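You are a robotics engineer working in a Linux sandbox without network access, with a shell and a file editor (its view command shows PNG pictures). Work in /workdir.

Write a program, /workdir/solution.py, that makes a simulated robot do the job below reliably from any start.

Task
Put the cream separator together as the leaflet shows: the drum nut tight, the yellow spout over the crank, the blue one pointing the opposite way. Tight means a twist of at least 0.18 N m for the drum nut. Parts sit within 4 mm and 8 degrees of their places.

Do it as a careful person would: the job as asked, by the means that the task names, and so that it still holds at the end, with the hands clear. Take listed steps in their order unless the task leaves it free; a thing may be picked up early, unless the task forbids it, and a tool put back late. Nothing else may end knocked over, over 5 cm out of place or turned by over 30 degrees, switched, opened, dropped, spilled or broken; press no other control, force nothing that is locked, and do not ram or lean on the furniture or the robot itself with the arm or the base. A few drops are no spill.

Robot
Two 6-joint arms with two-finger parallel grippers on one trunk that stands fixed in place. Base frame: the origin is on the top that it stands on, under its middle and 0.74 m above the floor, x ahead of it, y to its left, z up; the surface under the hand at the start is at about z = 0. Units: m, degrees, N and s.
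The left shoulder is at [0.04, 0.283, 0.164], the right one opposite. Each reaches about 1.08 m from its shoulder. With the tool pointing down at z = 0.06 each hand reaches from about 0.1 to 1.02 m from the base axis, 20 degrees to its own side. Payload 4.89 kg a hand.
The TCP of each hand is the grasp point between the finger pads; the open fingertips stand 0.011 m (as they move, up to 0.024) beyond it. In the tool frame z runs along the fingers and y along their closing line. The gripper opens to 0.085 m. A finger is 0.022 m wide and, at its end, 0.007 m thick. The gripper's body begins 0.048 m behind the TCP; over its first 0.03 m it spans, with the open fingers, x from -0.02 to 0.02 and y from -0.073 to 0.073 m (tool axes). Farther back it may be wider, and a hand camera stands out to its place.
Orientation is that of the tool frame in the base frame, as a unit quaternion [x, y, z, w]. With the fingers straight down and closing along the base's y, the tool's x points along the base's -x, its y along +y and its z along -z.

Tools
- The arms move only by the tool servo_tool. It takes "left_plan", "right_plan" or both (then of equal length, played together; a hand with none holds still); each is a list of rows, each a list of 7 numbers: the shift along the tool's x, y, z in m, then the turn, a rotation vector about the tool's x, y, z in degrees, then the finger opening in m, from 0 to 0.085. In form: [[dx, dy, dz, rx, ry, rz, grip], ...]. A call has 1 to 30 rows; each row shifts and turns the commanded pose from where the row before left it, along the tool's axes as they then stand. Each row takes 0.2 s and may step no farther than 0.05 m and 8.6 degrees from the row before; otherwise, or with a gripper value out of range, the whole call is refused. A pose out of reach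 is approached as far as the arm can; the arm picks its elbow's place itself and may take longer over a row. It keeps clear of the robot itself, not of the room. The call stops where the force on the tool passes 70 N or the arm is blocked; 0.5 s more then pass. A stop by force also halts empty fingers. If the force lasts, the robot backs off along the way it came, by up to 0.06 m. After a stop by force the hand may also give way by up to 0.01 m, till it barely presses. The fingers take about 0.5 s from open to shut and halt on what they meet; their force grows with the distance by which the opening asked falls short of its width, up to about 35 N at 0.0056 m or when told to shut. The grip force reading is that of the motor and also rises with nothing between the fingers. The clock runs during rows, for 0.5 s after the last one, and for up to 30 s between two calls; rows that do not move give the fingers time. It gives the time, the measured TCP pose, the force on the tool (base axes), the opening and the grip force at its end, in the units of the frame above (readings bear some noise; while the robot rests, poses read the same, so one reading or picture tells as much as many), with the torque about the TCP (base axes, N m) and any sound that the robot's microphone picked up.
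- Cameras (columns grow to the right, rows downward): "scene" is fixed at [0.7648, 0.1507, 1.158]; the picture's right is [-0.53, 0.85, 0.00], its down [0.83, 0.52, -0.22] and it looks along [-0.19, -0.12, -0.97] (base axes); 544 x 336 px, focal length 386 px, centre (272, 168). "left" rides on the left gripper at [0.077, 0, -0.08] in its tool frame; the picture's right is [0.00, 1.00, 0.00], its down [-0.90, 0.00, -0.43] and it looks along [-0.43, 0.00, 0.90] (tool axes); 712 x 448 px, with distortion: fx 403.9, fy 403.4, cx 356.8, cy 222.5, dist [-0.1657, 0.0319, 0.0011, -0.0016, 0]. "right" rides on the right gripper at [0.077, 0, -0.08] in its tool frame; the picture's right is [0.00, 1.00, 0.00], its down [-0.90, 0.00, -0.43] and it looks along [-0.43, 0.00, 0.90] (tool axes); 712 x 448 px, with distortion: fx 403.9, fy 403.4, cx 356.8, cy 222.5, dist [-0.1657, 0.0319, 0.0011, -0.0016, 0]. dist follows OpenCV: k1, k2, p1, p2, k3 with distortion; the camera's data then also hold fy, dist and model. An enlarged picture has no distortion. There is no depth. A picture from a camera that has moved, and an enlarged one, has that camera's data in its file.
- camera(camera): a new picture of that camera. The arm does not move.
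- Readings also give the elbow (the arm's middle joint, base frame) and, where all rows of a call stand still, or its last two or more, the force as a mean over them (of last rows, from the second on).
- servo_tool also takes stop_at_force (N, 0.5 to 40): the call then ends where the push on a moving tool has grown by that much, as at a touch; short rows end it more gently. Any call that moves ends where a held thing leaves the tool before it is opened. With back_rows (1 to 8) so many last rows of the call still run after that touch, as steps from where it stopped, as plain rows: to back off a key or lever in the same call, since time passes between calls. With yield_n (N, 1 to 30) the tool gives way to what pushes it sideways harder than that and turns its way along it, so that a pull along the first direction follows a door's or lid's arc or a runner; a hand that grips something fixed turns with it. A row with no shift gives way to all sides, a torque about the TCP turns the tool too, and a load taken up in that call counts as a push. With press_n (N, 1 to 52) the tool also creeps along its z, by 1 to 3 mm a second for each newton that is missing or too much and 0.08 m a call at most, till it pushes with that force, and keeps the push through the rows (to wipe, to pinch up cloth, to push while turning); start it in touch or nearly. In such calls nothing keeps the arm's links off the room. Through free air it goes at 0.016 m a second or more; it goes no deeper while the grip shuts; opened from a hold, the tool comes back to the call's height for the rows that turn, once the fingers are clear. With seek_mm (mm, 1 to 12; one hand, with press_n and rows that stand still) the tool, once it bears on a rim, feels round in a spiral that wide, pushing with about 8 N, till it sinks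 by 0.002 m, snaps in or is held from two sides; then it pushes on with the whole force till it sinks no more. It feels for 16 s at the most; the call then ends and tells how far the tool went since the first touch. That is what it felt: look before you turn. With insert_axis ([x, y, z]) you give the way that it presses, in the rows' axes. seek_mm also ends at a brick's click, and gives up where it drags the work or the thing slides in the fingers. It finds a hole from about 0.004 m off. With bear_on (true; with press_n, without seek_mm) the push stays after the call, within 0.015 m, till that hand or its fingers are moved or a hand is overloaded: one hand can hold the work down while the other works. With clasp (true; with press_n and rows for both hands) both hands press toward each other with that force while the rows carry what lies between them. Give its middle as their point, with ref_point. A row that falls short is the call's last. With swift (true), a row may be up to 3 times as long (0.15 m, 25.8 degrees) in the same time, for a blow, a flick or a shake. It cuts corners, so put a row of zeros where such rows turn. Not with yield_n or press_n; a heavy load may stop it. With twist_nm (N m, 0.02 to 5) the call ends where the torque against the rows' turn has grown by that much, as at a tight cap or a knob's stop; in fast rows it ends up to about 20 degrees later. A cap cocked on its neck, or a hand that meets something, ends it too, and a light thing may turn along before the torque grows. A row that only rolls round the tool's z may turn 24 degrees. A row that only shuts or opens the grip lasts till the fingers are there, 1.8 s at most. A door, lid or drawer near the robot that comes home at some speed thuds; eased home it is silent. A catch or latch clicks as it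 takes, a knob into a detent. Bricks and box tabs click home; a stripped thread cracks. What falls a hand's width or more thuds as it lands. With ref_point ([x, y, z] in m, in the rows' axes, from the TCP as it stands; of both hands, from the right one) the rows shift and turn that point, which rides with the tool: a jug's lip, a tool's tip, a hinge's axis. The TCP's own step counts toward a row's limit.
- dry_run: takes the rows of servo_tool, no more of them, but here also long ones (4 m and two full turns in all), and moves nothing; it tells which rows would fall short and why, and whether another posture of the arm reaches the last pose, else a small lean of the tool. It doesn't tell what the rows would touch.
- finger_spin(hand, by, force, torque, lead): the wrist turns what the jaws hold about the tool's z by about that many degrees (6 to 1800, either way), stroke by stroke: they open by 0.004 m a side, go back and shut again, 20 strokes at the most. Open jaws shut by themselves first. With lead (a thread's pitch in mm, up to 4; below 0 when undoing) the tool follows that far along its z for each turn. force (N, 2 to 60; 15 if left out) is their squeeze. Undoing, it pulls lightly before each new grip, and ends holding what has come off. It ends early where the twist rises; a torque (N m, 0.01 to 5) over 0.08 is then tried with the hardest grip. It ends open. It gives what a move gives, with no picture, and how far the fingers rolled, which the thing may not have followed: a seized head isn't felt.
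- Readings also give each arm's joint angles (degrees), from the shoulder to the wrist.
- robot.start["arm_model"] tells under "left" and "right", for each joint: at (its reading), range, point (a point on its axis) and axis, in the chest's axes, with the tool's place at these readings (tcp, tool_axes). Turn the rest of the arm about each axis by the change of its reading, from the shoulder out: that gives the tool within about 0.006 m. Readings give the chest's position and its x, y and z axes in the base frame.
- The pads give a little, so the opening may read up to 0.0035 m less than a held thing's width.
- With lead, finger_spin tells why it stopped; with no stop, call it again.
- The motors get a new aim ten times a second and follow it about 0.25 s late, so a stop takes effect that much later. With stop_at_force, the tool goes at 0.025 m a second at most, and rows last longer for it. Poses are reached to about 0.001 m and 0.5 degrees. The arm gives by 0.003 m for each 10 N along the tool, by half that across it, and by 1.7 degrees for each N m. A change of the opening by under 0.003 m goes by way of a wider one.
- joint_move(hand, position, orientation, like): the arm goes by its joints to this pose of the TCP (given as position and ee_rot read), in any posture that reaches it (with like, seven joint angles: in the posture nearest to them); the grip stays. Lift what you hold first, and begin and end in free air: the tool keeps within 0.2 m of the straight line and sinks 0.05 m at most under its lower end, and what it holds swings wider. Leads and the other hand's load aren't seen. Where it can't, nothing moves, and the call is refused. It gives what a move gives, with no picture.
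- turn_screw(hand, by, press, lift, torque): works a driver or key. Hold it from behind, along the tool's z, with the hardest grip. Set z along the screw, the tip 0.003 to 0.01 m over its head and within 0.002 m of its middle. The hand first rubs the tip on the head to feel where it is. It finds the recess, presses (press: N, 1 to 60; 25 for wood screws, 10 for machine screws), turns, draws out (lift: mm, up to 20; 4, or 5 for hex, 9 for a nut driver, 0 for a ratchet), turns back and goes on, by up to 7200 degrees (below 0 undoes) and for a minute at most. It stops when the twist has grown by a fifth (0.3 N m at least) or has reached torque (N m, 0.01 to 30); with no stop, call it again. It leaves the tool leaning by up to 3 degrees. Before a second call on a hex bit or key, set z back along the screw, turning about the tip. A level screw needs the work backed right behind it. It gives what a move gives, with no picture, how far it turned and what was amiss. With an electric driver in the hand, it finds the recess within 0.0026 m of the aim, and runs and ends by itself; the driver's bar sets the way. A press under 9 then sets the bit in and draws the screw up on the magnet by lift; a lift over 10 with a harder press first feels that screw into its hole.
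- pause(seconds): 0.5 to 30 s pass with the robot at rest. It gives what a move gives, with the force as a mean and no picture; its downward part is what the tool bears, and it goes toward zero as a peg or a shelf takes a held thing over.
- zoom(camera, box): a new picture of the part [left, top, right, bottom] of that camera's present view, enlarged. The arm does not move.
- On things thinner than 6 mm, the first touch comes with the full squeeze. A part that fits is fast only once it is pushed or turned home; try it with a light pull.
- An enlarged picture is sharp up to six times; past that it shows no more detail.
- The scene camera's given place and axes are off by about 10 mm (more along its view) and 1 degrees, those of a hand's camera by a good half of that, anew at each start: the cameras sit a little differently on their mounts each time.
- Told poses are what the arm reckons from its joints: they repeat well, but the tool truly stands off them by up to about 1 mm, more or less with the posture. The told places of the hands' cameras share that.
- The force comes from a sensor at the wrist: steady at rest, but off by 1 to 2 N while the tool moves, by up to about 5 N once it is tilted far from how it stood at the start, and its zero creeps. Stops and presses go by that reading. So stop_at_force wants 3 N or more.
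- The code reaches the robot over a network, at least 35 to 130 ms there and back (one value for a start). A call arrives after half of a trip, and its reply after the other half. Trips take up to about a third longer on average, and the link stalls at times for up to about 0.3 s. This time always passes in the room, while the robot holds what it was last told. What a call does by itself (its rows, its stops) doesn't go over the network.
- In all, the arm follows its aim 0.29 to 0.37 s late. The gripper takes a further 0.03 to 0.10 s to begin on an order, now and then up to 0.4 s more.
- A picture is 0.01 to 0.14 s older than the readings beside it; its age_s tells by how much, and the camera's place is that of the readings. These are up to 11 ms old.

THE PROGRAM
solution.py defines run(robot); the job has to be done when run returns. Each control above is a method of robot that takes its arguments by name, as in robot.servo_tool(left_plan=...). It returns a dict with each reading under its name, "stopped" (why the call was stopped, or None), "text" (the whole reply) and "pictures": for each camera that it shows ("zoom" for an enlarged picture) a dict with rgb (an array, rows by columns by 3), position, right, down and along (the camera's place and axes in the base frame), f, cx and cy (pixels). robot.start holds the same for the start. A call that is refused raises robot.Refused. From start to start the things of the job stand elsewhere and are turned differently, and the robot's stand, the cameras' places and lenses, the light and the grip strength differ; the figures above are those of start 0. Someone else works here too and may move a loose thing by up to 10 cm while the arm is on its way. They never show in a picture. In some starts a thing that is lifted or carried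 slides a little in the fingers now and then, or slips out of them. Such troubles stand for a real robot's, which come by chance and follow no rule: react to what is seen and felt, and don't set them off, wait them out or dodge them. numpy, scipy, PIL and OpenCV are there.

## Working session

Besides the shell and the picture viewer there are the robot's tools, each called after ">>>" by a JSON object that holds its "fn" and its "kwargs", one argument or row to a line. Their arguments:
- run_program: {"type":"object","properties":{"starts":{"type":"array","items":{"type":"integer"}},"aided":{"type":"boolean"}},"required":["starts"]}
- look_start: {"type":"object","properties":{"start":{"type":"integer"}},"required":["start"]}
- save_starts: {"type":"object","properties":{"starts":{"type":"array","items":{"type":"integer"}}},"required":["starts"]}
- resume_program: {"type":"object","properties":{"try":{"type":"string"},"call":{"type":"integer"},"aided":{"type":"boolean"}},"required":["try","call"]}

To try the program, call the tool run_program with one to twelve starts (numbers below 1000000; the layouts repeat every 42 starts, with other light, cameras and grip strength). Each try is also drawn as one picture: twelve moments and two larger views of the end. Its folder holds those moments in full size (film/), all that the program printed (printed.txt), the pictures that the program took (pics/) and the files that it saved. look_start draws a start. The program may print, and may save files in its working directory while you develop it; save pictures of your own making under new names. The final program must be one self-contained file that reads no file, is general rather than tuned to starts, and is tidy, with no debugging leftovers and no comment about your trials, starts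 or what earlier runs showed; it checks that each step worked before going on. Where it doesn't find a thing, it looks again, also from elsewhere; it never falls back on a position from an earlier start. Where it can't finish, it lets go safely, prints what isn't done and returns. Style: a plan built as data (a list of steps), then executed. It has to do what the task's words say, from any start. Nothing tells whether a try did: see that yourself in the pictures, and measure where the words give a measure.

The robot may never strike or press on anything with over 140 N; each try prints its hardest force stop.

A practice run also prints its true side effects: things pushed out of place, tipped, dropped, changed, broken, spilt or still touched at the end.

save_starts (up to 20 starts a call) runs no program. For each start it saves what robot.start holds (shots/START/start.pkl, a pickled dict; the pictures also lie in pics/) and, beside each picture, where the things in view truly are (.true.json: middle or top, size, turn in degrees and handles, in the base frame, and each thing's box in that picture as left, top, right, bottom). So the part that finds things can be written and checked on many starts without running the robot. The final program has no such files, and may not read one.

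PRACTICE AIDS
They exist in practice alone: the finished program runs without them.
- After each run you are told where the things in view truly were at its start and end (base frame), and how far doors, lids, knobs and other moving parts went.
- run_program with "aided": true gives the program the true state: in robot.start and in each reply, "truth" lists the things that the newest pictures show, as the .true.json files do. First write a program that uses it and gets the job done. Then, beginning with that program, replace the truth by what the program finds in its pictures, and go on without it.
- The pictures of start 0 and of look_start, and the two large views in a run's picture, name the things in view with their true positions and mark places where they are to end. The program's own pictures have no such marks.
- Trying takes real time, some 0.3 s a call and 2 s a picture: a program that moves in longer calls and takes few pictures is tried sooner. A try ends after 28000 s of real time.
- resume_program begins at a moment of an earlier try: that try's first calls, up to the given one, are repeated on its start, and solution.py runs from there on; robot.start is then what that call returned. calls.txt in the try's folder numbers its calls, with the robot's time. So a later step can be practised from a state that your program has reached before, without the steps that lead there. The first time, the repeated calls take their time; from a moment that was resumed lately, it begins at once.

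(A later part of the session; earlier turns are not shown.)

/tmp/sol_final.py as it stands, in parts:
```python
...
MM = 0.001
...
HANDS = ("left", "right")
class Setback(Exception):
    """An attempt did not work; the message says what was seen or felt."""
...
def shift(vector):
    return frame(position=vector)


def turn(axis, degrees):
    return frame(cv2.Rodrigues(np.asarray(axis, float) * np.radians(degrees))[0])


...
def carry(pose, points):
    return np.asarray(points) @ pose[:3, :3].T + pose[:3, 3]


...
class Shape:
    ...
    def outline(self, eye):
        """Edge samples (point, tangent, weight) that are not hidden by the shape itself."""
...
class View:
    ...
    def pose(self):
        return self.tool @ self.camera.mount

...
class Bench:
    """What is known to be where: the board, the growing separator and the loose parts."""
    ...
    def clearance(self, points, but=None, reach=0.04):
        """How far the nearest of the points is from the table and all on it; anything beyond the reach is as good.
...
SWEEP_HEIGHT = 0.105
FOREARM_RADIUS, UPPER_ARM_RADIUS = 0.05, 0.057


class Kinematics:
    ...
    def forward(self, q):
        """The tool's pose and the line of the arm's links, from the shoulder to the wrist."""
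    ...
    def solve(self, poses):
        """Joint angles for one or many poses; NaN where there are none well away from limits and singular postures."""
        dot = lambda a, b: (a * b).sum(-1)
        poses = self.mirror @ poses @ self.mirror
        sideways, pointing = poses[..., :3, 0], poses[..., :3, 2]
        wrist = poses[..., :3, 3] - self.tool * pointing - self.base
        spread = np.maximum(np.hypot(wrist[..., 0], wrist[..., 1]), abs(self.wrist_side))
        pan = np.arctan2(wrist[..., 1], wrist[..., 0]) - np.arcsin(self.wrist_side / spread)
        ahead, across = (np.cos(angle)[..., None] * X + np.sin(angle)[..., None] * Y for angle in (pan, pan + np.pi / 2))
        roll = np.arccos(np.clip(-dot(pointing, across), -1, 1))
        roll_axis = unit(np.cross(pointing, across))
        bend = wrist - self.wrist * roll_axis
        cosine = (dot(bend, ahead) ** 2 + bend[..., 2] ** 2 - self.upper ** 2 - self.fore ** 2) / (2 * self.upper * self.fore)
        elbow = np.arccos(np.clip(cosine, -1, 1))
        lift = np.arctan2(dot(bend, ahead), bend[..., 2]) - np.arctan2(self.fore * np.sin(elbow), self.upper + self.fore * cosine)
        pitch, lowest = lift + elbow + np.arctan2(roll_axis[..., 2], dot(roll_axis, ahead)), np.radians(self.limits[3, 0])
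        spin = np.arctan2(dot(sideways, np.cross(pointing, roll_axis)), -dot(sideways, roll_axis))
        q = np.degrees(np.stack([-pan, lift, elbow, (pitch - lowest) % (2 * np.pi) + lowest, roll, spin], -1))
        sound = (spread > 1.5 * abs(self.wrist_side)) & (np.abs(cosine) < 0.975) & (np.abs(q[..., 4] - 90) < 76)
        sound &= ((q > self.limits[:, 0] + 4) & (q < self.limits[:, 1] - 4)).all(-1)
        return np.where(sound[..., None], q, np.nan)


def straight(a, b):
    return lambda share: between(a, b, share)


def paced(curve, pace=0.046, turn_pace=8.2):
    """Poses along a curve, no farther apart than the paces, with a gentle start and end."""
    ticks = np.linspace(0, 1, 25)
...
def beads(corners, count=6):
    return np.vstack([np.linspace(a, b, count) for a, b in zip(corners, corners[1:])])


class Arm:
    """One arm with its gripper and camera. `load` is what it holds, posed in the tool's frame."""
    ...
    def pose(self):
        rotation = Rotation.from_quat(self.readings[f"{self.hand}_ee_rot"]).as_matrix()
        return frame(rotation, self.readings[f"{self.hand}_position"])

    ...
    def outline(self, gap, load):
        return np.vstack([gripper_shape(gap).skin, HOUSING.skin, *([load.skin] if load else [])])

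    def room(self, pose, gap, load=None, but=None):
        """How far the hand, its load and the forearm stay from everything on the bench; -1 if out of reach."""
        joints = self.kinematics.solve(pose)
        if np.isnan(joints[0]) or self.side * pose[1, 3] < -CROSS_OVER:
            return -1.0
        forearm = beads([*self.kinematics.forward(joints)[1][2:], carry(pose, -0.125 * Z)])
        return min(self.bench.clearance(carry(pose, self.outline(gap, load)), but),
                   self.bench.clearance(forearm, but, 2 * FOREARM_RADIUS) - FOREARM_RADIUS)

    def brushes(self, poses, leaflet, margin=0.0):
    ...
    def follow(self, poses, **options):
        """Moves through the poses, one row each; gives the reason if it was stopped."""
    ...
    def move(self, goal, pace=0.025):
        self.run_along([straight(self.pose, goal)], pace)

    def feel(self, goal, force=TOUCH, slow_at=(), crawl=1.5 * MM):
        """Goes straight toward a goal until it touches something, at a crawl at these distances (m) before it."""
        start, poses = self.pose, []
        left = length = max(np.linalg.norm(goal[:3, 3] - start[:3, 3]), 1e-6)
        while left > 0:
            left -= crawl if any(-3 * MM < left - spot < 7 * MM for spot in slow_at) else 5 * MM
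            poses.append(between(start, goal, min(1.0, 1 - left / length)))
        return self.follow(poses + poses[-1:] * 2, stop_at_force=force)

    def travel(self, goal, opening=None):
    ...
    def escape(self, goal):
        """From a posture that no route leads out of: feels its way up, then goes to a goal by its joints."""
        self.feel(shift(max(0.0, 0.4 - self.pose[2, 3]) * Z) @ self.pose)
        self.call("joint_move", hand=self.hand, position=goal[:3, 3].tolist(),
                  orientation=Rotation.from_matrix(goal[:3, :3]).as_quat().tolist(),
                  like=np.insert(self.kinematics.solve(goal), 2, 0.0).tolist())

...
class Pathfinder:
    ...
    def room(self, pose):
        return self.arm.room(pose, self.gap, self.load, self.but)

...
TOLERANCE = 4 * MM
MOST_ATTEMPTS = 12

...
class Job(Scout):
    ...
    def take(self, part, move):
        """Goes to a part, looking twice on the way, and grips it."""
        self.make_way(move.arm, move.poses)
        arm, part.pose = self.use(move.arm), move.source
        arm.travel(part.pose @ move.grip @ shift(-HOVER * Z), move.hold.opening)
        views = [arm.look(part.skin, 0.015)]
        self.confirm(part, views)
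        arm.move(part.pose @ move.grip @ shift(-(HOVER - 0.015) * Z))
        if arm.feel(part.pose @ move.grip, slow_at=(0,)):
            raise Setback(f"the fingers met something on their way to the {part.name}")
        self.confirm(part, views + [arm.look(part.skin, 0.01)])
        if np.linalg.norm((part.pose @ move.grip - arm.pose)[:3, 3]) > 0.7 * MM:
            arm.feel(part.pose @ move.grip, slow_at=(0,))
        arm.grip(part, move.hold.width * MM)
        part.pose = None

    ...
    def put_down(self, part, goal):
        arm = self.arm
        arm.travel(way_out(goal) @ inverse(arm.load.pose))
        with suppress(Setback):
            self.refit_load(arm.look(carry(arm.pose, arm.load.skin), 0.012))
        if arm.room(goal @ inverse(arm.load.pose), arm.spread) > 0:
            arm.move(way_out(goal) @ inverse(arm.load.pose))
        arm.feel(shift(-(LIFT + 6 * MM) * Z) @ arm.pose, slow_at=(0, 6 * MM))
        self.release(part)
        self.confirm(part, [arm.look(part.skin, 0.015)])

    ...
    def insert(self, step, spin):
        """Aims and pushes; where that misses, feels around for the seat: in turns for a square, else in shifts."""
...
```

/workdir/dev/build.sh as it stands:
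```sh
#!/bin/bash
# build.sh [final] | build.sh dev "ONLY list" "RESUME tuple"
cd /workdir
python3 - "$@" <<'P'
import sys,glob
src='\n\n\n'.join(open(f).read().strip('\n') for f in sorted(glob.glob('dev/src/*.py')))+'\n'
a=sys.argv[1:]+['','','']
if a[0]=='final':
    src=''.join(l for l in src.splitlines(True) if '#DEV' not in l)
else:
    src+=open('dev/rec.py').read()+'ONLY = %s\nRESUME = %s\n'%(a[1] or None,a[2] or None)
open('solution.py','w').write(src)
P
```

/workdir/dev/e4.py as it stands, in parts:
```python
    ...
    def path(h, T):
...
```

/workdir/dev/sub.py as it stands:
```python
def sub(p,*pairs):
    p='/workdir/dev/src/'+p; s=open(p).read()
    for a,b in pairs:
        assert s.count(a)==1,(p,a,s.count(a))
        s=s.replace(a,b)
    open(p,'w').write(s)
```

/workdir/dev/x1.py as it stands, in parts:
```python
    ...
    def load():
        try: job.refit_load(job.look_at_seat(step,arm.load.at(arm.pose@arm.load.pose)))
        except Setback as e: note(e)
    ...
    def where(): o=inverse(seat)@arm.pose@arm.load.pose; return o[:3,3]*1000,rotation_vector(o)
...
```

View /tmp/a.png

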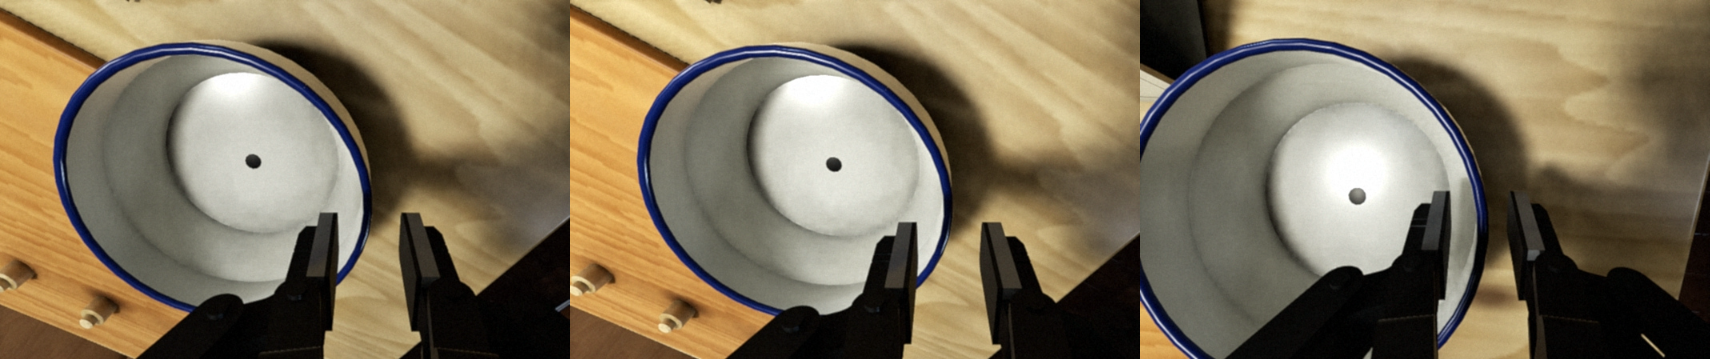

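```bash
cd /workdir; cat > /tmp/q.py <<'P'
import pickle,re,numpy as np,glob
np.set_printoptions(precision=3,suppress=True,linewidth=200)
G,B,good,bad=pickle.load(open('/tmp/gb2.pkl','rb'))
Q=np.array([g[0] for g in good]); Qb=np.array([b[0] for b in bad])
ok=(B[:,1]>.095)&(B[:,6]>.135)&(B[:,7]>.152)
print(Qb[ok].round()); 
print('good rows roll 135..170 by spin'); print(np.histogram2d(Q[:,4],Q[:,5],[np.arange(135,171,5),np.arange(-180,181,30)])[0].astype(int))
print('by pitch'); print(np.histogram2d(Q[:,4],Q[:,3],[np.arange(135,171,5),np.arange(-60,271,30)])[0].astype(int))
for f in sorted(glob.glob('runs/02[1-7]*/log.pkl')):
    L=pickle.load(open(f,'rb')); q=np.array([r[f'{h}_joint angles'] for n,kw,r in L for h in ('left','right') if f'{h}_joint angles' in r])
    print(f[5:17],q[:,5].min(),q[:,5].max(),end=' | ')
P
python3 /tmp/q.py
```

```text
[[  54.   25.  123.  -10.  138.  -18.]
 [  47.   13.  128.  201.  152.  -98.]
 [  22.   72.   27.   -5.  122.  -76.]
 [  60.   23.  105.  229.  152.   28.]
 [  -9.   30.   77.  131.  147.   43.]
 [  28.   43.  149.  -51.   60.  108.]
 [  40.   25.  133.  153.  155.  -93.]
 [  55.   18.  110.  190.  150. -110.]
 [  -5.   21.   75.   52.  154.  -97.]
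 [ -26.   11.  133.   90.  150.   58.]]
good rows roll 135..170 by spin
[[1 4 4 7 5 6 9 3 3 7 5 1]
 [2 3 3 4 5 6 6 0 4 3 2 0]
 [1 1 2 1 2 2 4 0 0 2 3 1]
 [0 0 1 0 3 0 1 0 0 1 1 2]
 [0 0 0 0 2 0 1 0 0 2 0 0]
 [0 0 0 1 0 0 0 0 0 0 0 1]
 [0 0 0 0 0 0 0 0 0 0 0 0]]
by pitch
[[ 0  0  1  6 14 15  6  7  3  2  1]
 [ 0  0  0  6  8 10  5  4  1  3  1]
 [ 0  0  1  3  4  7  0  2  0  2  0]
 [ 0  0  0  2  1  2  1  2  0  1  0]
 [ 0  0  1  1  1  2  0  0  0  0  0]
 [ 0  0  0  0  0  1  0  1  0  0  0]
 [ 0  0  0  0  0  0  0  0  0  0  0]]
021_start1/l 15.9 136.6 | 022_start10/ 26.2 118.9 | 022_start11/ 74.4 119.5 | 022_start12/ 27.0 143.0 | 022_start5/l 19.6 119.0 | 023_start15/ 57.2 118.5 | 023_start17/ 15.3 144.5 | 023_start18/ 28.7 121.5 | 023_start19/ 47.6 120.3 | 024_start44/ 50.1 120.0 | 024_start46/ 89.5 118.5 | 024_start50/ 89.2 120.3 | 024_start52/ 89.4 118.9 | 025_start44/ 46.8 120.2 | 025_start46/ 89.5 117.9 | 025_start50/ 56.6 120.3 | 025_start52/ 27.0 119.1 | 026_start46/ 16.8 118.4 | 026_start47/ 60.4 118.8 | 026_start49/ 49.7 119.5 | 026_start50/ 16.7 120.2 | 027_start20/ 21.7 118.9 | 027_start21/ 17.5 120.1 | 027_start22/ 27.7 119.5 | 027_start23/ 19.5 120.4 | 
```

```bash
cd /workdir; sed -n '/STEP fit crank/,/STEP inspect/p' runs/027_start20/notes.txt | grep -v glance | cut -c1-170
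```

```text
273 801s ==== STEP fit crank
273 801s move crank True left 3.26 d [-0.5   0.   -0.87] to [530.9  13.   72.5] t90.0 y-32.4
280 827s gripped crank 18.3
284 837s load crank [0.71] d[-0.6  0.4  1.3] r[-0.4 -0.  -0.4]
284 837s tower shaft [0. 0.] all 0.36 of 0.72 d[ 0.7 -0.  -0.1] r[ 0. -0.  0.]
290 845s shaft [0.64 2.  ] d[1.7 0.  0. ] r[-0.  0.  0.]
293 852s push crank True out 11.9 [-0.2, -2.7, -1.2]
296 856s load crank [0.48 0.38] d[-12.2  -0.4  -0.6] r[ 0.4 -7.8 -1.5]
296 856s tower shaft [0. 0.] all 0.40 of 0.72 d[-0.   0.   0.2] r[-0. -0. -0.]
298 858s load crank [0.47 0.29] d[-4.   0.2 -1.6] r[-0.2 -3.8  0.1]
298 858s tower shaft [0. 0.] all 0.43 of 0.33 d[ 0.2 -0.   0.1] r[-0. -0. -0.]
304 866s shaft [0.63 1.82] d[ 1.3  0.3 -0.2] r[-0.  0.  0.]
307 875s push crank False out -5.1 [-0.5, -0.8, -5.2]
308 875s load crank [0.56] d[-2.  -0.1 -0.7] r[ 0.1 -1.7  0.1]
311 879s tower shaft [0. 0.] all 0.54 of 0.36 d[-0.4  0.1 -0.1] r[-0. -0. -0.]
311 879s seated crank 0.02 d[ 0.6  0.9 -0.1] r[-1.9  0.4 -2.8]
311 879s SETBACK the crank doesn't show in its seat
319 893s search crank 0.14 crank [535.6  12.7  76.2] t92.9 y138.6
325 930s search crank 0.61 crank [490.   85.1  24.8] t90.2 y109.3
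325 930s move crank False left 7.5 d [-0.   -0.87 -0.5 ] to [530.5 264.5  18.1] t25.6 y120.0
332 963s gripped crank 18.3
336 973s load crank [0.63] d[ 0.2 -0.1  0.6] r[ 0.2 -0.2  0.6]
341 980s move crank True left 3.57 d [-0.34  0.   -0.94] to [531.2  14.2  72.5] t90.0 y-46.4
348 1004s gripped crank 18.3
350 1012s call servo_tool stopped in row 24 (left hand): the held thing left the tool; the commanded pose is now the measured one [-0.8, -3.0, -1.5]
350 1012s TEXT heard: thud
350 1012s SETBACK the crank left the fingers
359 1030s search crank 0.6 crank [572.  139.2  24.1] t90.6 y-44.0
359 1030s move crank False left 8.12 d [ 0.    0.94 -0.34] to [530.5 264.5  18.1] t25.6 y120.0
367 1076s gripped crank 18.3
368 1079s call servo_tool stopped in row 7 (left hand): the held thing left the tool; the commanded pose is now the measured one [0.8, -1.2, -1.6]
368 1079s SETBACK the crank left the fingers
377 1094s search crank 0.59 crank [572.8 143.2  24.5] t90.6 y-45.7
377 1094s move crank False left 8.56 d [ 0.    0.77 -0.64] to [574.8 230.4  18.1] t25.6 y180.0
383 1135s gripped crank 18.3
387 1145s load crank [0.71] d[ 0.1 -0.2  0.1] r[0.  0.4 0.3]
392 1153s move crank True left 3.92 d [-0.5   0.   -0.87] to [531.2  14.2  72.5] t90.0 y-46.4
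399 1179s gripped crank 18.3
401 1188s call servo_tool stopped in row 29 (left hand): the held thing left the tool; the commanded pose is now the measured one [-0.1, -2.7, -1.6]
401 1188s SETBACK the crank left the fingers
410 1206s search crank 0.67 crank [540.3 131.2  23.6] t90.3 y-4.5
410 1206s move crank False left 7.92 d [ 0.    0.77 -0.64] to [530.5 264.5  18.1] t25.6 y120.0
418 1252s gripped crank 18.3
421 1261s load crank [0.66] d[ 0.9 -0.7 -1.4] r[ 0.2 -0.4  0.5]
426 1268s move crank True left 4.12 d [-0.   -0.34 -0.94] to [531.2  14.2  72.5] t90.0 y-46.4
432 1292s gripped crank 18.3
436 1303s load crank [0.67] d[ 0.  -0.6  0.8] r[0.2 0.3 0.5]
436 1303s tower shaft [0.59 1.  ] all 0.43 of 2.56 d[ 1.3 -0.5 -0.6] r[0.  0.  0.2]
440 1308s shaft [0.79 1.  ] d[ 1.2 -0.4  0.1] r[-0.  0. -0.]
443 1317s push crank False out -3.3 [-1.3, 2.8, -3.1]
444 1317s load crank [0.51 0.39] d[-1.1 -1.2 -0.7] r[ 1.3 -0.1 -0.8]
447 1321s tower shaft [0. 0.] all 0.50 of 0.67 d[ 0.1 -0.1  0.2] r[-0. -0. -0.]
447 1321s seated crank 0.52 d[ 0.5  0.1 -0.3] r[-0.9 -3.2 -0.2]
447 1321s ==== STEP inspect
```

```bash
cd /workdir; for s in 21 22; do sed -n '/STEP fit crank/,/STEP inspect/p' runs/027_start$s/notes.txt | grep -v glance | cut -c1-150; done; grep -h "seated crank" runs/02[1-7]*/notes.txt | awk '{print $5}' | sort | tr '\n' ' '
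```

```text
272 745s ==== STEP fit crank
272 745s move crank True right 4.28 d [-0.   -0.98 -0.17] to [505.4 -73.8  71.8] t90.0 y-3.4
280 774s gripped crank 18.5
285 791s load crank [0.49 0.17] d[ 0.2  0.1 -0.4] r[ 0.2 -0.2 -0.1]
285 791s tower shaft [0. 0.] all 0.00 of 0.00 d[ 0.1  0.2 -0.1] r[-0.  0.  0.]
289 797s shaft [0. 0.] d[ 0. -4. -4.] r[-0. -0. -0.]
291 802s push crank True out 16.6 [-0.2, -0.9, 0.8]
294 806s load crank [0.53 0.21] d[ 0.   0.  -0.2] r[ 0.1 -0.2 -0.1]
294 806s tower shaft [0. 0.] all 0.00 of 0.00 d[ 0. -0.  0.] r[-0. -0. -0.]
298 811s shaft [0. 0.] d[ 0. -4. -4.] r[ 0.  0. -0.]
300 816s push crank True out 17.9 [-0.9, -0.9, 0.7]
303 821s push crank True out 19.2 [-0.2, -0.8, 0.7]
306 827s push crank True out 17.9 [0.0, -0.4, 1.0]
309 832s push crank True out 16.6 [0.8, -0.1, -1.3]
312 838s push crank True out 16.7 [0.1, -0.5, 0.3]
315 843s push crank True out 17.5 [0.2, -0.6, 1.0]
318 848s push crank True out 18.9 [-0.6, 0.2, 0.8]
321 854s push crank True out 17.5 [0.2, 0.3, 1.4]
325 864s push crank True out 0.5 [1.6, 1.1, -0.8]
326 864s load crank [0.51 0.43] d[ 0.5  0.4 -0.1] r[ 0.2 -0.1 -0.5]
329 867s tower shaft [0. 0.] all 0.28 of 0.40 d[0.7 1.1 0.8] r[-0.  0. -0.]
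329 867s seated crank 0.28 d[-0.9  0.3 -0.1] r[-3.3 -0.2 -3.4]
329 867s SETBACK the crank doesn't show in its seat
338 892s search crank 0.53 crank [504.6 -73.2  72.5] t92.8 y-1.4
338 892s ==== STEP inspect
262 790s ==== STEP fit crank
262 790s move crank True right 2.27 d [-0.  0. -1.] to [437.3 -87.9  71.7] t90.0 y-6.0
270 809s gripped crank 18.4
274 821s load crank [0.59] d[-0.5  0.2  0.2] r[ 0.   0.1 -0.3]
274 821s tower shaft [0. 0.] all 0.40 of 0.13 d[-0.2 -0.   0.1] r[ 0.  0. -0.]
280 829s shaft [0.54 0.76] d[2.  1.5 0.5] r[0. 0. 0.]
283 839s push crank True out -0.9 [-0.2, -3.1, 0.8]
284 839s load crank [0.47 0.42] d[ 0.4 -0.2 -1.2] r[ 0.4 -0.1  0. ]
287 843s tower shaft [0. 0.] all 0.46 of 0.33 d[0.2 0.1 0.1] r[-0.  0. -0.]
287 843s seated crank 0.29 d[-1.8 -2.   0.6] r[-2.6  2.3  0.2]
287 843s SETBACK the crank doesn't show in its seat
295 862s search crank 0.52 crank [437.9 -88.4  72.3] t92.6 y-75.3
295 862s ==== STEP inspect
0.02 0.04 0.26 0.28 0.28 0.29 0.36 0.45 0.5 0.52 0.58 0.58 0.61 0.63 0.65 0.68 0.7 0.73 
```

```bash
cd /workdir; cat dev/sub.py; cat > /tmp/e.py <<'P'
exec(open('dev/sub.py').read())
sub('4_arm.py',
('''FOREARM_RADIUS, UPPER_ARM_RADIUS = 0.05, 0.057
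''','''FOREARM_RADIUS, UPPER_ARM_RADIUS, SHOULDER_RADIUS, TRUNK_RADIUS = 0.05, 0.057, 0.093, 0.115
'''),
('''        sound = (spread > 1.5 * abs(self.wrist_side)) & (np.abs(cosine) < 0.975) & (np.abs(q[..., 4] - 90) < 76)
''','''        sound = (spread > 1.5 * abs(self.wrist_side)) & (-0.93 < cosine) & (cosine < 0.975) & (14 < q[..., 4]) & (q[..., 4] < 145)
'''),
('''        return np.where(sound[..., None], q, np.nan)
''','''        return np.where(sound[..., None], q, np.nan)

    def meets_body(self, points, shoulder):
        """Whether any of the points is in the trunk or in the shoulder joint, which runs from the base to `shoulder`."""
        base = carry(self.mirror, self.base)
        share = np.clip((points - base) @ (shoulder - base) / self.shoulder_side ** 2, 0, 1)
        return (np.hypot(points[:, 0], points[:, 1]).min() < TRUNK_RADIUS
                or np.linalg.norm(points - base - np.outer(share, shoulder - base), axis=1).min() < SHOULDER_RADIUS)
'''),
('''        forearm = beads([*self.kinematics.forward(joints)[1][2:], carry(pose, -0.125 * Z)])
        return min(self.bench.clearance(carry(pose, self.outline(gap, load)), but),
                   self.bench.clearance(forearm, but, 2 * FOREARM_RADIUS) - FOREARM_RADIUS)
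''','''        links = self.kinematics.forward(joints)[1]
        hand, forearm = carry(pose, self.outline(gap, load)), beads([*links[2:], carry(pose, -0.125 * Z)])
        if self.kinematics.meets_body(np.vstack([hand[::7], forearm]), links[0]):
            return -1.0
        return min(self.bench.clearance(hand, but), self.bench.clearance(forearm, but, 2 * FOREARM_RADIUS) - FOREARM_RADIUS)
'''),
('''        return self.follow(poses + poses[-1:] * 2, stop_at_force=force)
''','''        stopped = self.follow(poses + poses[-1:] * 2, stop_at_force=force)
        if not stopped and np.linalg.norm((goal - self.pose)[:3, 3]) > 5 * MM:
            raise Setback(f"the {self.hand} arm fell short of its aim")
        return stopped
'''),
('''        self.feel(shift(max(0.0, 0.4 - self.pose[2, 3]) * Z) @ self.pose)
''','''        with suppress(Setback):
            self.feel(shift(max(0.0, 0.4 - self.pose[2, 3]) * Z) @ self.pose)
'''))
sub('6_job.py',('MOST_ATTEMPTS = 12','MOST_ATTEMPTS = 24'))
P
python3 /tmp/e.py; dev/build.sh final; cp solution.py /tmp/sol_final.py; cat > /tmp/q.py <<'P'
import pickle,re,numpy as np,collections,sys,glob
sys.path.insert(0,'/tmp'); import sol_final as S
from sol_final import *
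np.set_printoptions(precision=3,suppress=True,linewidth=200)
st=pickle.load(open('runs/027_start21/log.pkl','rb'))[0][2]
A=Arm(None,'left',st,Bench()); A.bench.clearance=lambda *a:1.
G,B,good,bad=pickle.load(open('/tmp/gb2.pkl','rb'))
K=A.kinematics
print('bad not caught'); [print(q.round()) for q,g in bad if A.room(K.forward(q)[0],g)>0]
print('good refused',np.mean([A.room(K.forward(q)[0],g)<0 for q,g in good[::3]]))
# real poses of past runs that would now be refused, and feel shortfalls
for f in sorted(glob.glob('runs/02[2-7]*/log.pkl')):
    L=pickle.load(open(f,'rb')); st=L[0][2]; arms={h:Arm(None,h,dict(st),Bench()) for h in HANDS}; n=0; worst=0
    for a in arms.values(): a.bench.clearance=lambda *a:1.
    for i,(c,kw,r) in enumerate(L):
        if c!='servo_tool': continue
        h=[k for k in kw if k.endswith('_plan')][0][:-5]; a=arms[h]; p0=a.pose
        for b in arms.values(): b.readings.update(r)
        if a.room(a.pose,a.gap)<0: n+=1; last=(i,r[f'{h}_joint angles'])
        if 'stop_at_force' in kw and not r['stopped']:
            g=p0
            for row in kw[h+'_plan']: g=g@shift(row[:3])@turn(np.array(row[3:6]),1)
            worst=max(worst,np.linalg.norm((g-a.pose)[:3,3]))
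    print(f[5:17],n,last if n else '',round(worst*1000,1))
P
python3 /tmp/q.py
```

```text
def sub(p,*pairs):
    p='/workdir/dev/src/'+p; s=open(p).read()
    for a,b in pairs:
        assert s.count(a)==1,(p,a,s.count(a))
        s=s.replace(a,b)
    open(p,'w').write(s)
bad not caught
[ 54.  25. 123. -10. 138. -18.]
[ 22.  72.  27.  -5. 122. -76.]
[ 28.  43. 149. -51.  60. 108.]
good refused 0.021070615034168565
022_start10/ 15 (316, [69.9, -7.8, 0.0, 118.1, 121.7, 118.4, -23.1]) 1.3
022_start11/ 12 (260, [77.7, -15.8, 0.0, 115.5, 106.7, 119.5, -14.0]) 1.2
022_start12/ 18 (577, [69.8, -25.8, 0.0, 123.6, 113.7, 115.8, -33.7]) 2.2
022_start5/l 18 (407, [77.3, -20.2, 0.0, 119.6, 111.4, 117.8, -24.2]) 1.4
023_start15/ 18 (326, [70.2, -20.5, 0.0, 120.4, 114.8, 116.4, -30.4]) 1.8
023_start17/ 8 (312, [67.0, -25.9, 0.0, 123.9, 114.5, 115.5, -34.4]) 1.3
023_start18/ 18 (339, [69.5, -14.3, 0.0, 115.8, 114.1, 117.3, -25.8]) 1.6
023_start19/ 18 (290, [83.3, 0.3, 0.0, 100.2, 101.2, 120.3, -1.4]) 1.5
024_start44/ 12 (219, [80.6, -3.5, 0.0, 104.3, 103.1, 120.0, -4.6]) 1.1
024_start46/ 12 (183, [71.6, -15.7, 0.0, 116.3, 111.1, 118.2, -21.8]) 1.0
024_start50/ 12 (174, [84.8, -2.5, 0.0, 102.7, 100.2, 120.3, 0.0]) 1.1
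024_start52/ 12 (132, [73.8, -13.6, 0.0, 114.1, 108.2, 118.9, -15.9]) 1.0
025_start44/ 24 (463, [80.6, -3.7, 0.0, 104.3, 103.1, 119.9, -4.9]) 1.3
025_start46/ 12 (174, [71.4, -15.7, 0.0, 116.1, 111.1, 117.9, -21.7]) 1.0
025_start50/ 18 (450, [84.7, -2.5, 0.0, 102.7, 100.5, 120.3, 0.3]) 1.5
025_start52/ 15 (404, [68.4, -7.8, 0.0, 118.5, 122.7, 117.9, -24.4]) 2.9
026_start46/ 13 (512, [71.6, -15.6, 0.0, 116.3, 111.3, 118.4, -21.5]) 1.1
026_start47/ 12 (358, [77.5, -19.4, 0.0, 118.9, 110.8, 118.1, -22.8]) 0.7
026_start49/ 24 (355, [80.0, -2.2, 0.0, 104.2, 108.9, 119.4, -14.0]) 1.6
026_start50/ 18 (389, [84.7, -2.6, 0.0, 102.8, 100.2, 120.2, 0.1]) 1.2
027_start20/ 15 (461, [68.3, -7.5, 0.0, 118.2, 122.8, 118.0, -24.6]) 2.2
027_start21/ 24 (354, [82.9, -4.0, 0.0, 105.1, 104.6, 120.1, -7.2]) 43.5
027_start22/ 12 (311, [79.0, -21.7, 0.0, 119.3, 105.2, 118.8, -15.6]) 1.4
027_start23/ 18 (378, [83.3, -13.3, 0.0, 111.7, 97.6, 120.0, 1.4]) 1.2
```

```bash
cd /workdir; cp dev/src_ctx9a/4_arm.py dev/src/4_arm.py; cat > /tmp/e.py <<'P'
exec(open('dev/sub.py').read())
sub('4_arm.py',
('''FOREARM_RADIUS, UPPER_ARM_RADIUS = 0.05, 0.057
''','''FOREARM_RADIUS, UPPER_ARM_RADIUS, SHOULDER_RADIUS = 0.05, 0.057, 0.093
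'''),
('''        sound = (spread > 1.5 * abs(self.wrist_side)) & (np.abs(cosine) < 0.975) & (np.abs(q[..., 4] - 90) < 76)
''','''        sound = (spread > 1.5 * abs(self.wrist_side)) & (-0.93 < cosine) & (cosine < 0.975)
        sound &= (14 < q[..., 4]) & (q[..., 4] < 146)
'''),
('''        return np.where(sound[..., None], q, np.nan)
''','''        return np.where(sound[..., None], q, np.nan)

    def meets_shoulder(self, points, links):
        """Whether any of the points is too near the shoulder joint, which runs from the base to the first link."""
        base = carry(self.mirror, self.base)
        share = np.clip((points - base) @ (links[0] - base) / self.shoulder_side ** 2, 0, 1)
        return np.linalg.norm(points - base - np.outer(share, links[0] - base), axis=1).min() < SHOULDER_RADIUS
'''),
('''        forearm = beads([*self.kinematics.forward(joints)[1][2:], carry(pose, -0.125 * Z)])
        return min(self.bench.clearance(carry(pose, self.outline(gap, load)), but),
                   self.bench.clearance(forearm, but, 2 * FOREARM_RADIUS) - FOREARM_RADIUS)
''','''        links = self.kinematics.forward(joints)[1]
        hand, forearm = carry(pose, self.outline(gap, load)), beads([*links[2:], carry(pose, -0.125 * Z)])
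        if self.kinematics.meets_shoulder(hand[::7], links):
            return -1.0
        return min(self.bench.clearance(hand, but), self.bench.clearance(forearm, but, 2 * FOREARM_RADIUS) - FOREARM_RADIUS)
'''))
sub('6_job.py',
('''        if arm.feel(part.pose @ move.grip, slow_at=(0,)):
            raise Setback(f"the fingers met something on their way to the {part.name}")
''','''        if arm.feel(goal := part.pose @ move.grip, slow_at=(0,)) or np.linalg.norm((goal - arm.pose)[:3, 3]) > TOLERANCE:
            raise Setback(f"the fingers were held up on their way to the {part.name}")
'''))
P
python3 /tmp/e.py; dev/build.sh final; cp solution.py /tmp/sol_final.py; python3 /tmp/q.py
```

```text
bad not caught
[ 68.  11. 103.  -7. 144. 155.]
[ 80.  25. 111. 154. 139. -53.]
[ 54.  25. 123. -10. 138. -18.]
[ 74.  38. 114.  33. 138. 145.]
[ 22.  72.  27.  -5. 122. -76.]
[ 28.  43. 149. -51.  60. 108.]
[  79.   32.  112.  255.  131. -112.]
[ 64.  33. 131.  73. 129. -25.]
[  82.   11.  109.  142.  126. -158.]
[ 84.  -7. 108. 106. 125.  -8.]
[ 87.  -2.  98.  94. 120.   3.]
good refused 0.003986332574031891
022_start10/ 0  1.3
022_start11/ 0  1.2
022_start12/ 0  2.2
022_start5/l 0  1.4
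023_start15/ 0  1.8
023_start17/ 0  1.3
023_start18/ 0  1.6
023_start19/ 0  1.5
024_start44/ 0  1.1
024_start46/ 0  1.0
024_start50/ 0  1.1
024_start52/ 0  1.0
025_start44/ 0  1.3
025_start46/ 0  1.0
025_start50/ 0  1.5
025_start52/ 0  2.9
026_start46/ 1 (443, [-32.3, -32.9, 0.0, 158.9, 136.3, 83.6, -1.9]) 1.1
026_start47/ 0  0.7
026_start49/ 0  1.6
026_start50/ 0  1.2
027_start20/ 0  2.2
027_start21/ 12 (251, [-31.6, -48.8, 0.0, 154.0, 110.9, 81.6, -2.4]) 43.5
027_start22/ 0  1.4
027_start23/ 0  1.2
```

```bash
cd /workdir; dev/build.sh dev; cat dev/all.sh; head -50 dev/p1b.py; ls shots
```

```text
#!/bin/bash
# all.sh script args... : splits args over two processes
export OMP_NUM_THREADS=1 OPENBLAS_NUM_THREADS=1; S=$1; shift; A=(); B=(); i=0
for x in "$@"; do if ((i++%2)); then B+=($x); else A+=($x); fi; done
python3 $S "${A[@]}" >/tmp/o1 2>&1 & python3 $S "${B[@]}" >/tmp/o2 2>&1; wait; cat /tmp/o1 /tmp/o2
# offline: whole plan on true layouts (planner + routes, no pictures)
exec(open('/workdir/dev/p1.py').read().split("if __name__")[0])
class Sim(Job):
    def slide_leaflet(s,place):
        s.o+=' LEAF(%.2f,%.2f)'%tuple(place[:2,3]); leaflet=s.bench.leaflet; s.stand_clear(0)
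        arm = s.arm = s.arms[int(leaflet.pose[1, 3] + place[1, 3] > 0)]
        grip = LEAFLET_LEAN @ shift([-LEAFLET_THICKNESS / 2, 0.07 * arm.side, 0.299]) @ turn(Z, -90 * arm.side) @ DOWN
        arm.travel(leaflet.pose @ grip @ shift(-HOVER * Z), 0.06); leaflet.pose=place; s.go(arm,place@grip@shift(-HOVER*Z))
        if arm.brushes([arm.pose,place@grip],leaflet): s.o+=' SLIDEBRUSH'
    def inspect(s,_): pass
    def go(s,arm,pose): arm.readings[arm.hand+'_position']=pose[:3,3]; arm.readings[arm.hand+'_ee_rot']=Rotation.from_matrix(pose[:3,:3]).as_quat()
    def take(s,part,move):
        s.make_way(move.arm, move.poses)
        arm=s.use(move.arm); part.pose=move.source; arm.travel(part.pose@move.grip@shift(-HOVER*Z),move.hold.opening); s.go(arm,part.pose@move.grip)
        arm.readings[arm.hand+'_finger_gap']=move.hold.width*MM; arm.load=part.at(inverse(move.grip)); part.pose=None; arm.spread=move.hold.opening
        if move.cost>2 or not move.final or part.kind=='crank': s.o+=' %s%s:%s%.1f d%s'%('' if move.final else '>',part.name.split()[0],arm.hand[0],move.cost,move.grip[:3,2].round(1))+(' up%.1f z%.1f'%(move.goal[2,0],move.goal[2,2]) if part.kind=='crank' else '')
    def put_down(s,part,goal):
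        s.arm.travel(shift(.03*Z)@goal@inverse(s.arm.load.pose)); s.go(s.arm,goal@inverse(s.arm.load.pose)); s.release(part)
    def insert(s,step,spin):
        s.arm.travel(s.tool_at(s.seat(step)@spin,step.start)); s.go(s.arm,s.tool_at(s.seat(step)@spin,step.release))
    def tighten(s,part): s.release(part); s.nut_tight=True
    def check_seat(s,step,part): part.pose=part.pose@shift(-step.release*MM*Z)
    def empty_hands(s,_=None): raise RuntimeError('setback')
def run_along(a,curves,pace=0): job.go(a,curves[-1](1)); a.readings[a.hand+'_finger_gap']=a.opening if not a.load else a.gap
Arm.run_along=run_along
def sf(a,o): a.opening=o; a.readings[a.hand+'_finger_gap']=o
Arm.set_fingers=sf
def esc(a,goal): job.o+=' ESCAPE'; job.go(a,goal)
Arm.escape=esc
Job=Sim
for arg in sys.argv[1:]:
    st=int(arg.split(':')[0]); job=setup(st); job.o=''; t0=time.time(); job.leaflet_home=job.bench.leaflet.pose
    if ':' in arg:
        job.stand.pose=shift(job.stand.pose[:3,3])@turn(Z,float(arg.split(':')[1]))
        for t in job.bench.tower: t.pose=job.stand.pose
    job.stand_clear(0)
    try:
        for step in PLAN[1:-1]: getattr(job,step.action)(step)
        job.put_leaflet_back(0); job.stand_clear(0)
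    except Exception as e: job.o+=' FAIL %s %r'%(step,e)
    print(arg,'yaw %.0f'%np.degrees(np.arctan2(*job.stand.pose[1::-1,0])),job.o,'%.0fs'%(time.time()-t0),flush=True)
0
1
10
11
12
13
14
15
16
17
18
19
2
3
4
42
43
44
45
46
47
48
49
5
50
51
52
53
54
55
56
57
58
59
6
60
61
7
8
9
```

```bash
cd /workdir; timeout 570 dev/all.sh dev/p1b.py 0 1 2 3 4 5 6 7 8 9 10 11 12 13 2>&1 | cut -c1-260
```

```text
0 yaw 89  LEAF(0.33,0.00) >crank:r6.8 d[-0.  -1.  -0.2] up0.0 z0.0 LEAF(0.33,-0.04) crank:l4.1 d[-0.  -0.6 -0.8] up-0.4 z0.9 crank:l3.2 d[-0.5  0.  -0.9] up1.0 z0.0 LEAF(0.31,-0.12) 55s
2 yaw 91  LEAF(0.31,0.00) crank:l0.4 d[-0.  -1.  -0.2] up0.0 z0.0 LEAF(0.31,-0.04) crank:l4.3 d[-0. -1.  0.] up1.0 z0.0 LEAF(0.31,-0.10) 40s
4 yaw -23  LEAF(0.36,0.00) crank:r0.2 d[-0. -1.  0.] up0.0 z0.0 crank:r5.0 d[-0.  -0.6 -0.8] up1.0 z0.0 LEAF(0.35,-0.05) 28s
6 yaw 90  LEAF(0.30,0.00) LEAF(0.32,-0.08) crank:l3.7 d[-0.  -0.9 -0.5] up-0.4 z0.9 crank:l3.2 d[-0.5  0.  -0.9] up1.0 z0.0 LEAF(0.29,0.00) 38s
8 yaw -2  LEAF(0.31,0.00) LEAF(0.32,0.04) crank:r4.9 d[-0.  -0.9 -0.5] up1.0 z0.0 LEAF(0.28,-0.10) 29s
10 yaw -5  LEAF(0.35,0.00) LEAF(0.36,0.08) crank:r5.0 d[-0.  -0.9 -0.5] up1.0 z0.0 LEAF(0.34,-0.04) 25s
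12 yaw 90  LEAF(0.36,0.00) >crank:l4.3 d[-0.  -1.  -0.2] up0.0 z0.0 LEAF(0.37,-0.04) crank:l2.5 d[-0.  -0.6 -0.8] up-0.4 z0.9 crank:l3.3 d[-0.5  0.  -0.9] up1.0 z0.0 LEAF(0.34,0.00) 84s
1 yaw -90  LEAF(0.32,0.00) LEAF(0.32,0.08) crank:r4.7 d[-0.  -0.8 -0.6] up-0.4 z0.9 crank:r2.6 d[-0.  0. -1.] up1.0 z0.0 LEAF(0.31,-0.14) 37s
3 yaw 89  LEAF(0.37,0.00) LEAF(0.37,-0.08) >crank:l4.7 d[-0. -1. -0.] up0.0 z0.0 crank:l2.4 d[-0.  -0.6 -0.8] up-0.4 z0.9 crank:l2.5 d[-0.  0. -1.] up1.0 z0.0 LEAF(0.34,0.10) 37s
5 yaw -9  LEAF(0.32,0.00) LEAF(0.32,-0.08) crank:l4.5 d[-0.  -0.8 -0.6] up-0.4 z0.9 LEAF(0.32,0.04) LEAF(0.32,-0.04) crank:l5.5 d[ 0.   0.8 -0.6] up1.0 z0.0 LEAF(0.29,0.05) 52s
7 yaw 90  LEAF(0.30,0.00) LEAF(0.26,0.04) >crank:r6.9 d[-0.  -0.9 -0.3] up0.0 z0.0 LEAF(0.33,-0.08) crank:l3.9 d[-0.  -0.6 -0.8] up-0.4 z0.9 LEAF(0.30,0.00) crank:l3.9 d[ 0.1 -0.2 -1. ] up1.0 z0.0 LEAF(0.31,-0.14) 252s
9 yaw 89  LEAF(0.36,0.00) LEAF(0.36,-0.08) crank:l3.9 d[-0.  -0.9 -0.3] up-0.4 z0.9 LEAF(0.36,0.04) crank:l3.4 d[-0.3  0.  -0.9] up1.0 z0.0 LEAF(0.34,-0.10) 55s
11 yaw 92  LEAF(0.31,0.00) crank:l0.3 d[-0.  -1.  -0.2] up0.0 z0.0 LEAF(0.31,-0.04) crank:l4.3 d[-0. -1.  0.] up1.0 z0.0 LEAF(0.31,-0.03) 35s
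13 yaw 6  LEAF(0.36,0.00) crank:r3.9 d[-0.  -1.  -0.2] up1.0 z0.0 LEAF(0.35,-0.12) 23s
```

>>> {"fn": "run_program", "kwargs": {
  "starts": [24,25,26,27]
}}

```text
start 24: the program ran to its end; ended at 850 s after 321 calls; force stops 0; side effects: none; picture: runs/029_start24/film.png
truly, at the start (base frame, m): separator stand middle [0.477, 0.003, 0.071], turned 4.0 degrees; drum base middle [0.527, 0.134, 0.055], turned -98.0 degrees; cone disc middle [0.63, 0.143, 0.028], turned 90.0 degrees; cone disc middle [0.629, 0.223, 0.028], turned 90.0 degrees; cone disc middle [0.628, 0.303, 0.028], turned 90.0 degrees; cone disc middle [0.628, 0.383, 0.028], turned 90.0 degrees; drum hood middle [0.446, 0.14, 0.036], turned 175.0 degrees; skim milk spout middle [0.457, -0.198, 0.033], turned -90.0 degrees; cream spout middle [0.558, -0.293, 0.033], turned 90.0 degrees; float chamber middle [0.697, -0.151, 0.042], turned 167.0 degrees; milk float middle [0.692, -0.301, 0.028], turned 73.0 degrees; separator milk bowl middle [0.483, 0.427, 0.045], turned 28.0 degrees; separator crank middle [0.661, 0.007, 0.023], turned 90.0 degrees; drum nut middle [0.72, -0.432, 0.007], turned -21.0 degrees; cream separator leaflet middle [0.235, -0.071, 0.133], turned 79.0 degrees
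truly, at the end (base frame, m): separator stand middle [0.477, 0.003, 0.071], turned 4.0 degrees; drum base middle [0.476, 0.003, 0.154], turned -88.0 degrees; cone disc middle [0.476, 0.003, 0.147], turned 64.0 degrees; cone disc middle [0.476, 0.003, 0.151], turned 64.0 degrees; cone disc middle [0.476, 0.003, 0.156], turned 54.0 degrees; cone disc middle [0.476, 0.003, 0.161], turned 43.0 degrees; drum hood middle [0.476, 0.002, 0.16], turned 158.0 degrees; skim milk spout middle [0.443, 0.001, 0.133], turned -176.0 degrees; cream spout middle [0.511, 0.006, 0.165], turned 4.0 degrees; float chamber middle [0.477, 0.004, 0.206], turned -169.0 degrees; separator milk bowl middle [0.476, 0.005, 0.26], turned -37.0 degrees; separator crank middle [0.56, 0.01, 0.09], turned 5.0 degrees; cream separator leaflet middle [0.232, -0.067, 0.133], turned 79.0 degrees
The cream separator is put together.
REAL 1417 s, in calls 1239 s

start 25: the program ran to its end; ended at 792 s after 286 calls; force stops 0; side effects: none; picture: runs/029_start25/film.png
truly, at the start (base frame, m): separator stand middle [0.437, 0.034, 0.071], turned 92.0 degrees; drum base middle [0.586, 0.446, 0.041], turned 83.0 degrees; cone disc middle [0.595, 0.135, 0.028], turned 90.0 degrees; cone disc middle [0.595, 0.215, 0.028], turned 90.0 degrees; cone disc middle [0.595, 0.295, 0.028], turned 90.0 degrees; cone disc middle [0.595, 0.375, 0.028], turned 90.0 degrees; drum hood middle [0.395, 0.165, 0.036], turned 90.0 degrees; skim milk spout middle [0.417, -0.215, 0.033], turned 96.0 degrees; cream spout middle [0.481, -0.435, 0.028], turned -112.0 degrees; float chamber middle [0.605, -0.16, 0.042], turned 90.0 degrees; milk float middle [0.622, -0.397, 0.028], turned 122.0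 degrees; separator milk bowl middle [0.419, 0.383, 0.046], turned -107.0 degrees; separator crank middle [0.626, -0.001, 0.023], turned 90.0 degrees; drum nut middle [0.65, -0.071, 0.021], turned 68.0 degrees; separator board middle [0.52, 0.0, 0.019], turned 90.0 degrees
truly, at the end (base frame, m): separator stand middle [0.437, 0.034, 0.071], turned 92.0 degrees; drum base middle [0.437, 0.033, 0.154], turned 1.0 degrees; cone disc middle [0.437, 0.033, 0.151], turned 75.0 degrees; cone disc middle [0.437, 0.033, 0.156], turned 68.0 degrees; cone disc middle [0.437, 0.033, 0.161], turned 39.0 degrees; cone disc middle [0.437, 0.033, 0.147], turned 48.0 degrees; skim milk spout middle [0.439, -0.002, 0.133], turned -88.0 degrees; cream spout middle [0.436, 0.067, 0.165], turned 92.0 degrees; float chamber middle [0.438, 0.032, 0.206], turned 112.0 degrees; separator milk bowl middle [0.437, 0.032, 0.26], turned -155.0 degrees; separator crank middle [0.434, 0.118, 0.09], turned 92.0 degrees; cream separator leaflet middle [0.2, -0.006, 0.133], turned 82.0 degrees
The cream separator is put together.
REAL 1342 s, in calls 1129 s

start 26: the program ran to its end; ended at 1745 s after 541 calls; force stops 0; side effects: none; picture: runs/029_start26/film.png
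truly, at the start (base frame, m): separator stand middle [0.488, -0.051, 0.071], turned 89.0 degrees; drum base middle [0.529, 0.09, 0.055], turned 146.0 degrees; cone disc middle [0.605, 0.08, 0.028], turned 89.0 degrees; cone disc middle [0.607, 0.16, 0.028], turned 89.0 degrees; cone disc middle [0.609, 0.24, 0.028], turned 89.0 degrees; cone disc middle [0.61, 0.32, 0.028], turned 89.0 degrees; drum hood middle [0.43, 0.091, 0.036], turned 40.0 degrees; skim milk spout middle [0.423, -0.256, 0.033], turned -91.0 degrees; cream spout middle [0.579, -0.532, 0.022], turned -107.0 degrees; float chamber middle [0.627, -0.173, 0.042], turned 177.0 degrees; milk float middle [0.63, -0.295, 0.028], turned -102.0 degrees; separator milk bowl middle [0.363, 0.329, 0.042], turned 128.0 degrees; separator crank middle [0.633, -0.057, 0.023], turned 89.0 degrees; drum nut middle [0.698, -0.312, 0.014], turned -92.0 degrees; separator board middle [0.527, -0.054, 0.019], turned 89.0 degrees
truly, at the end (base frame, m): separator stand middle [0.488, -0.051, 0.071], turned 89.0 degrees; drum base middle [0.488, -0.053, 0.154], turned 86.0 degrees; cone disc middle [0.487, -0.052, 0.151], turned 75.0 degrees; cone disc middle [0.487, -0.052, 0.156], turned 66.0 degrees; cone disc middle [0.487, -0.053, 0.161], turned 55.0 degrees; cone disc middle [0.487, -0.052, 0.147], turned 53.0 degrees; drum hood middle [0.487, -0.053, 0.16], turned 34.0 degrees; skim milk spout middle [0.486, -0.087, 0.133], turned -91.0 degrees; cream spout middle [0.487, -0.018, 0.165], turned 89.0 degrees; float chamber middle [0.487, -0.053, 0.206], turned -168.0 degrees; separator milk bowl middle [0.487, -0.052, 0.26], turned 90.0 degrees; separator crank middle [0.49, 0.032, 0.09], turned 89.0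 degrees; cream separator leaflet middle [0.199, -0.135, 0.133], turned 100.0 degrees
Setback: the nut is not where it was.
Setback: the fingers were held up on their way to the nut.
Setback: the nut is not where it was.
Setback: the nut is not where it was.
Setback: the fingers were held up on their way to the nut.
Setback: the fingers were held up on their way to the nut.
Setback: the fingers were held up on their way to the nut.
Setback: the fingers were held up on their way to the nut.
Setback: no hand can get hold of the nut.
Setback: the fingers were held up on their way to the nut.
Setback: the fingers were held up on their way to the nut.
Setback: the chamber is not where it was.
Setback: the crank doesn't show in its seat.
The cream separator is put together.
REAL 2999 s, in calls 2031 s

start 27: the program ran to its end; ended at 822 s after 298 calls; force stops 0; side effects: none; picture: runs/029_start27/film.png
truly, at the start (base frame, m): separator stand middle [0.488, -0.043, 0.071], turned -4.0 degrees; drum base middle [0.573, 0.097, 0.055], turned 97.0 degrees; cone disc middle [0.651, 0.04, 0.028], turned 90.0 degrees; cone disc middle [0.652, 0.12, 0.028], turned 90.0 degrees; cone disc middle [0.652, 0.2, 0.028], turned 90.0 degrees; cone disc middle [0.653, 0.28, 0.028], turned 90.0 degrees; drum hood middle [0.384, 0.19, 0.029], turned -55.0 degrees; skim milk spout middle [0.474, -0.299, 0.033], turned -90.0 degrees; cream spout middle [0.536, -0.492, 0.033], turned 1.0 degrees; float chamber middle [0.713, -0.201, 0.042], turned 5.0 degrees; milk float middle [0.754, -0.383, 0.021], turned 38.0 degrees; separator milk bowl middle [0.524, 0.214, 0.046], turned 0.0 degrees; separator crank middle [0.681, -0.096, 0.023], turned 90.0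 degrees; drum nut middle [0.618, -0.141, 0.021], turned 106.0 degrees; cream separator leaflet middle [0.272, -0.1, 0.133], turned 90.0 degrees; separator board middle [0.575, -0.095, 0.019], turned 90.0 degrees
truly, at the end (base frame, m): separator stand middle [0.488, -0.043, 0.071], turned -4.0 degrees; drum base middle [0.486, -0.043, 0.154], turned 82.0 degrees; cone disc middle [0.486, -0.043, 0.16], turned 75.0 degrees; cone disc middle [0.486, -0.043, 0.151], turned 75.0 degrees; cone disc middle [0.486, -0.043, 0.156], turned 75.0 degrees; cone disc middle [0.486, -0.043, 0.147], turned 53.0 degrees; drum hood middle [0.487, -0.043, 0.16], turned -80.0 degrees; skim milk spout middle [0.452, -0.041, 0.133], turned 175.0 degrees; cream spout middle [0.521, -0.046, 0.165], turned -5.0 degrees; float chamber middle [0.486, -0.043, 0.206], turned 21.0 degrees; separator milk bowl middle [0.486, -0.043, 0.26], turned -25.0 degrees; separator crank middle [0.571, -0.05, 0.09], turned -4.0 degrees; drum nut middle [0.486, -0.043, 0.189], turned 116.0 degrees; cream separator leaflet middle [0.269, -0.097, 0.133], turned 91.0 degrees
The cream separator is put together.
REAL 1471 s, in calls 1259 s
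```

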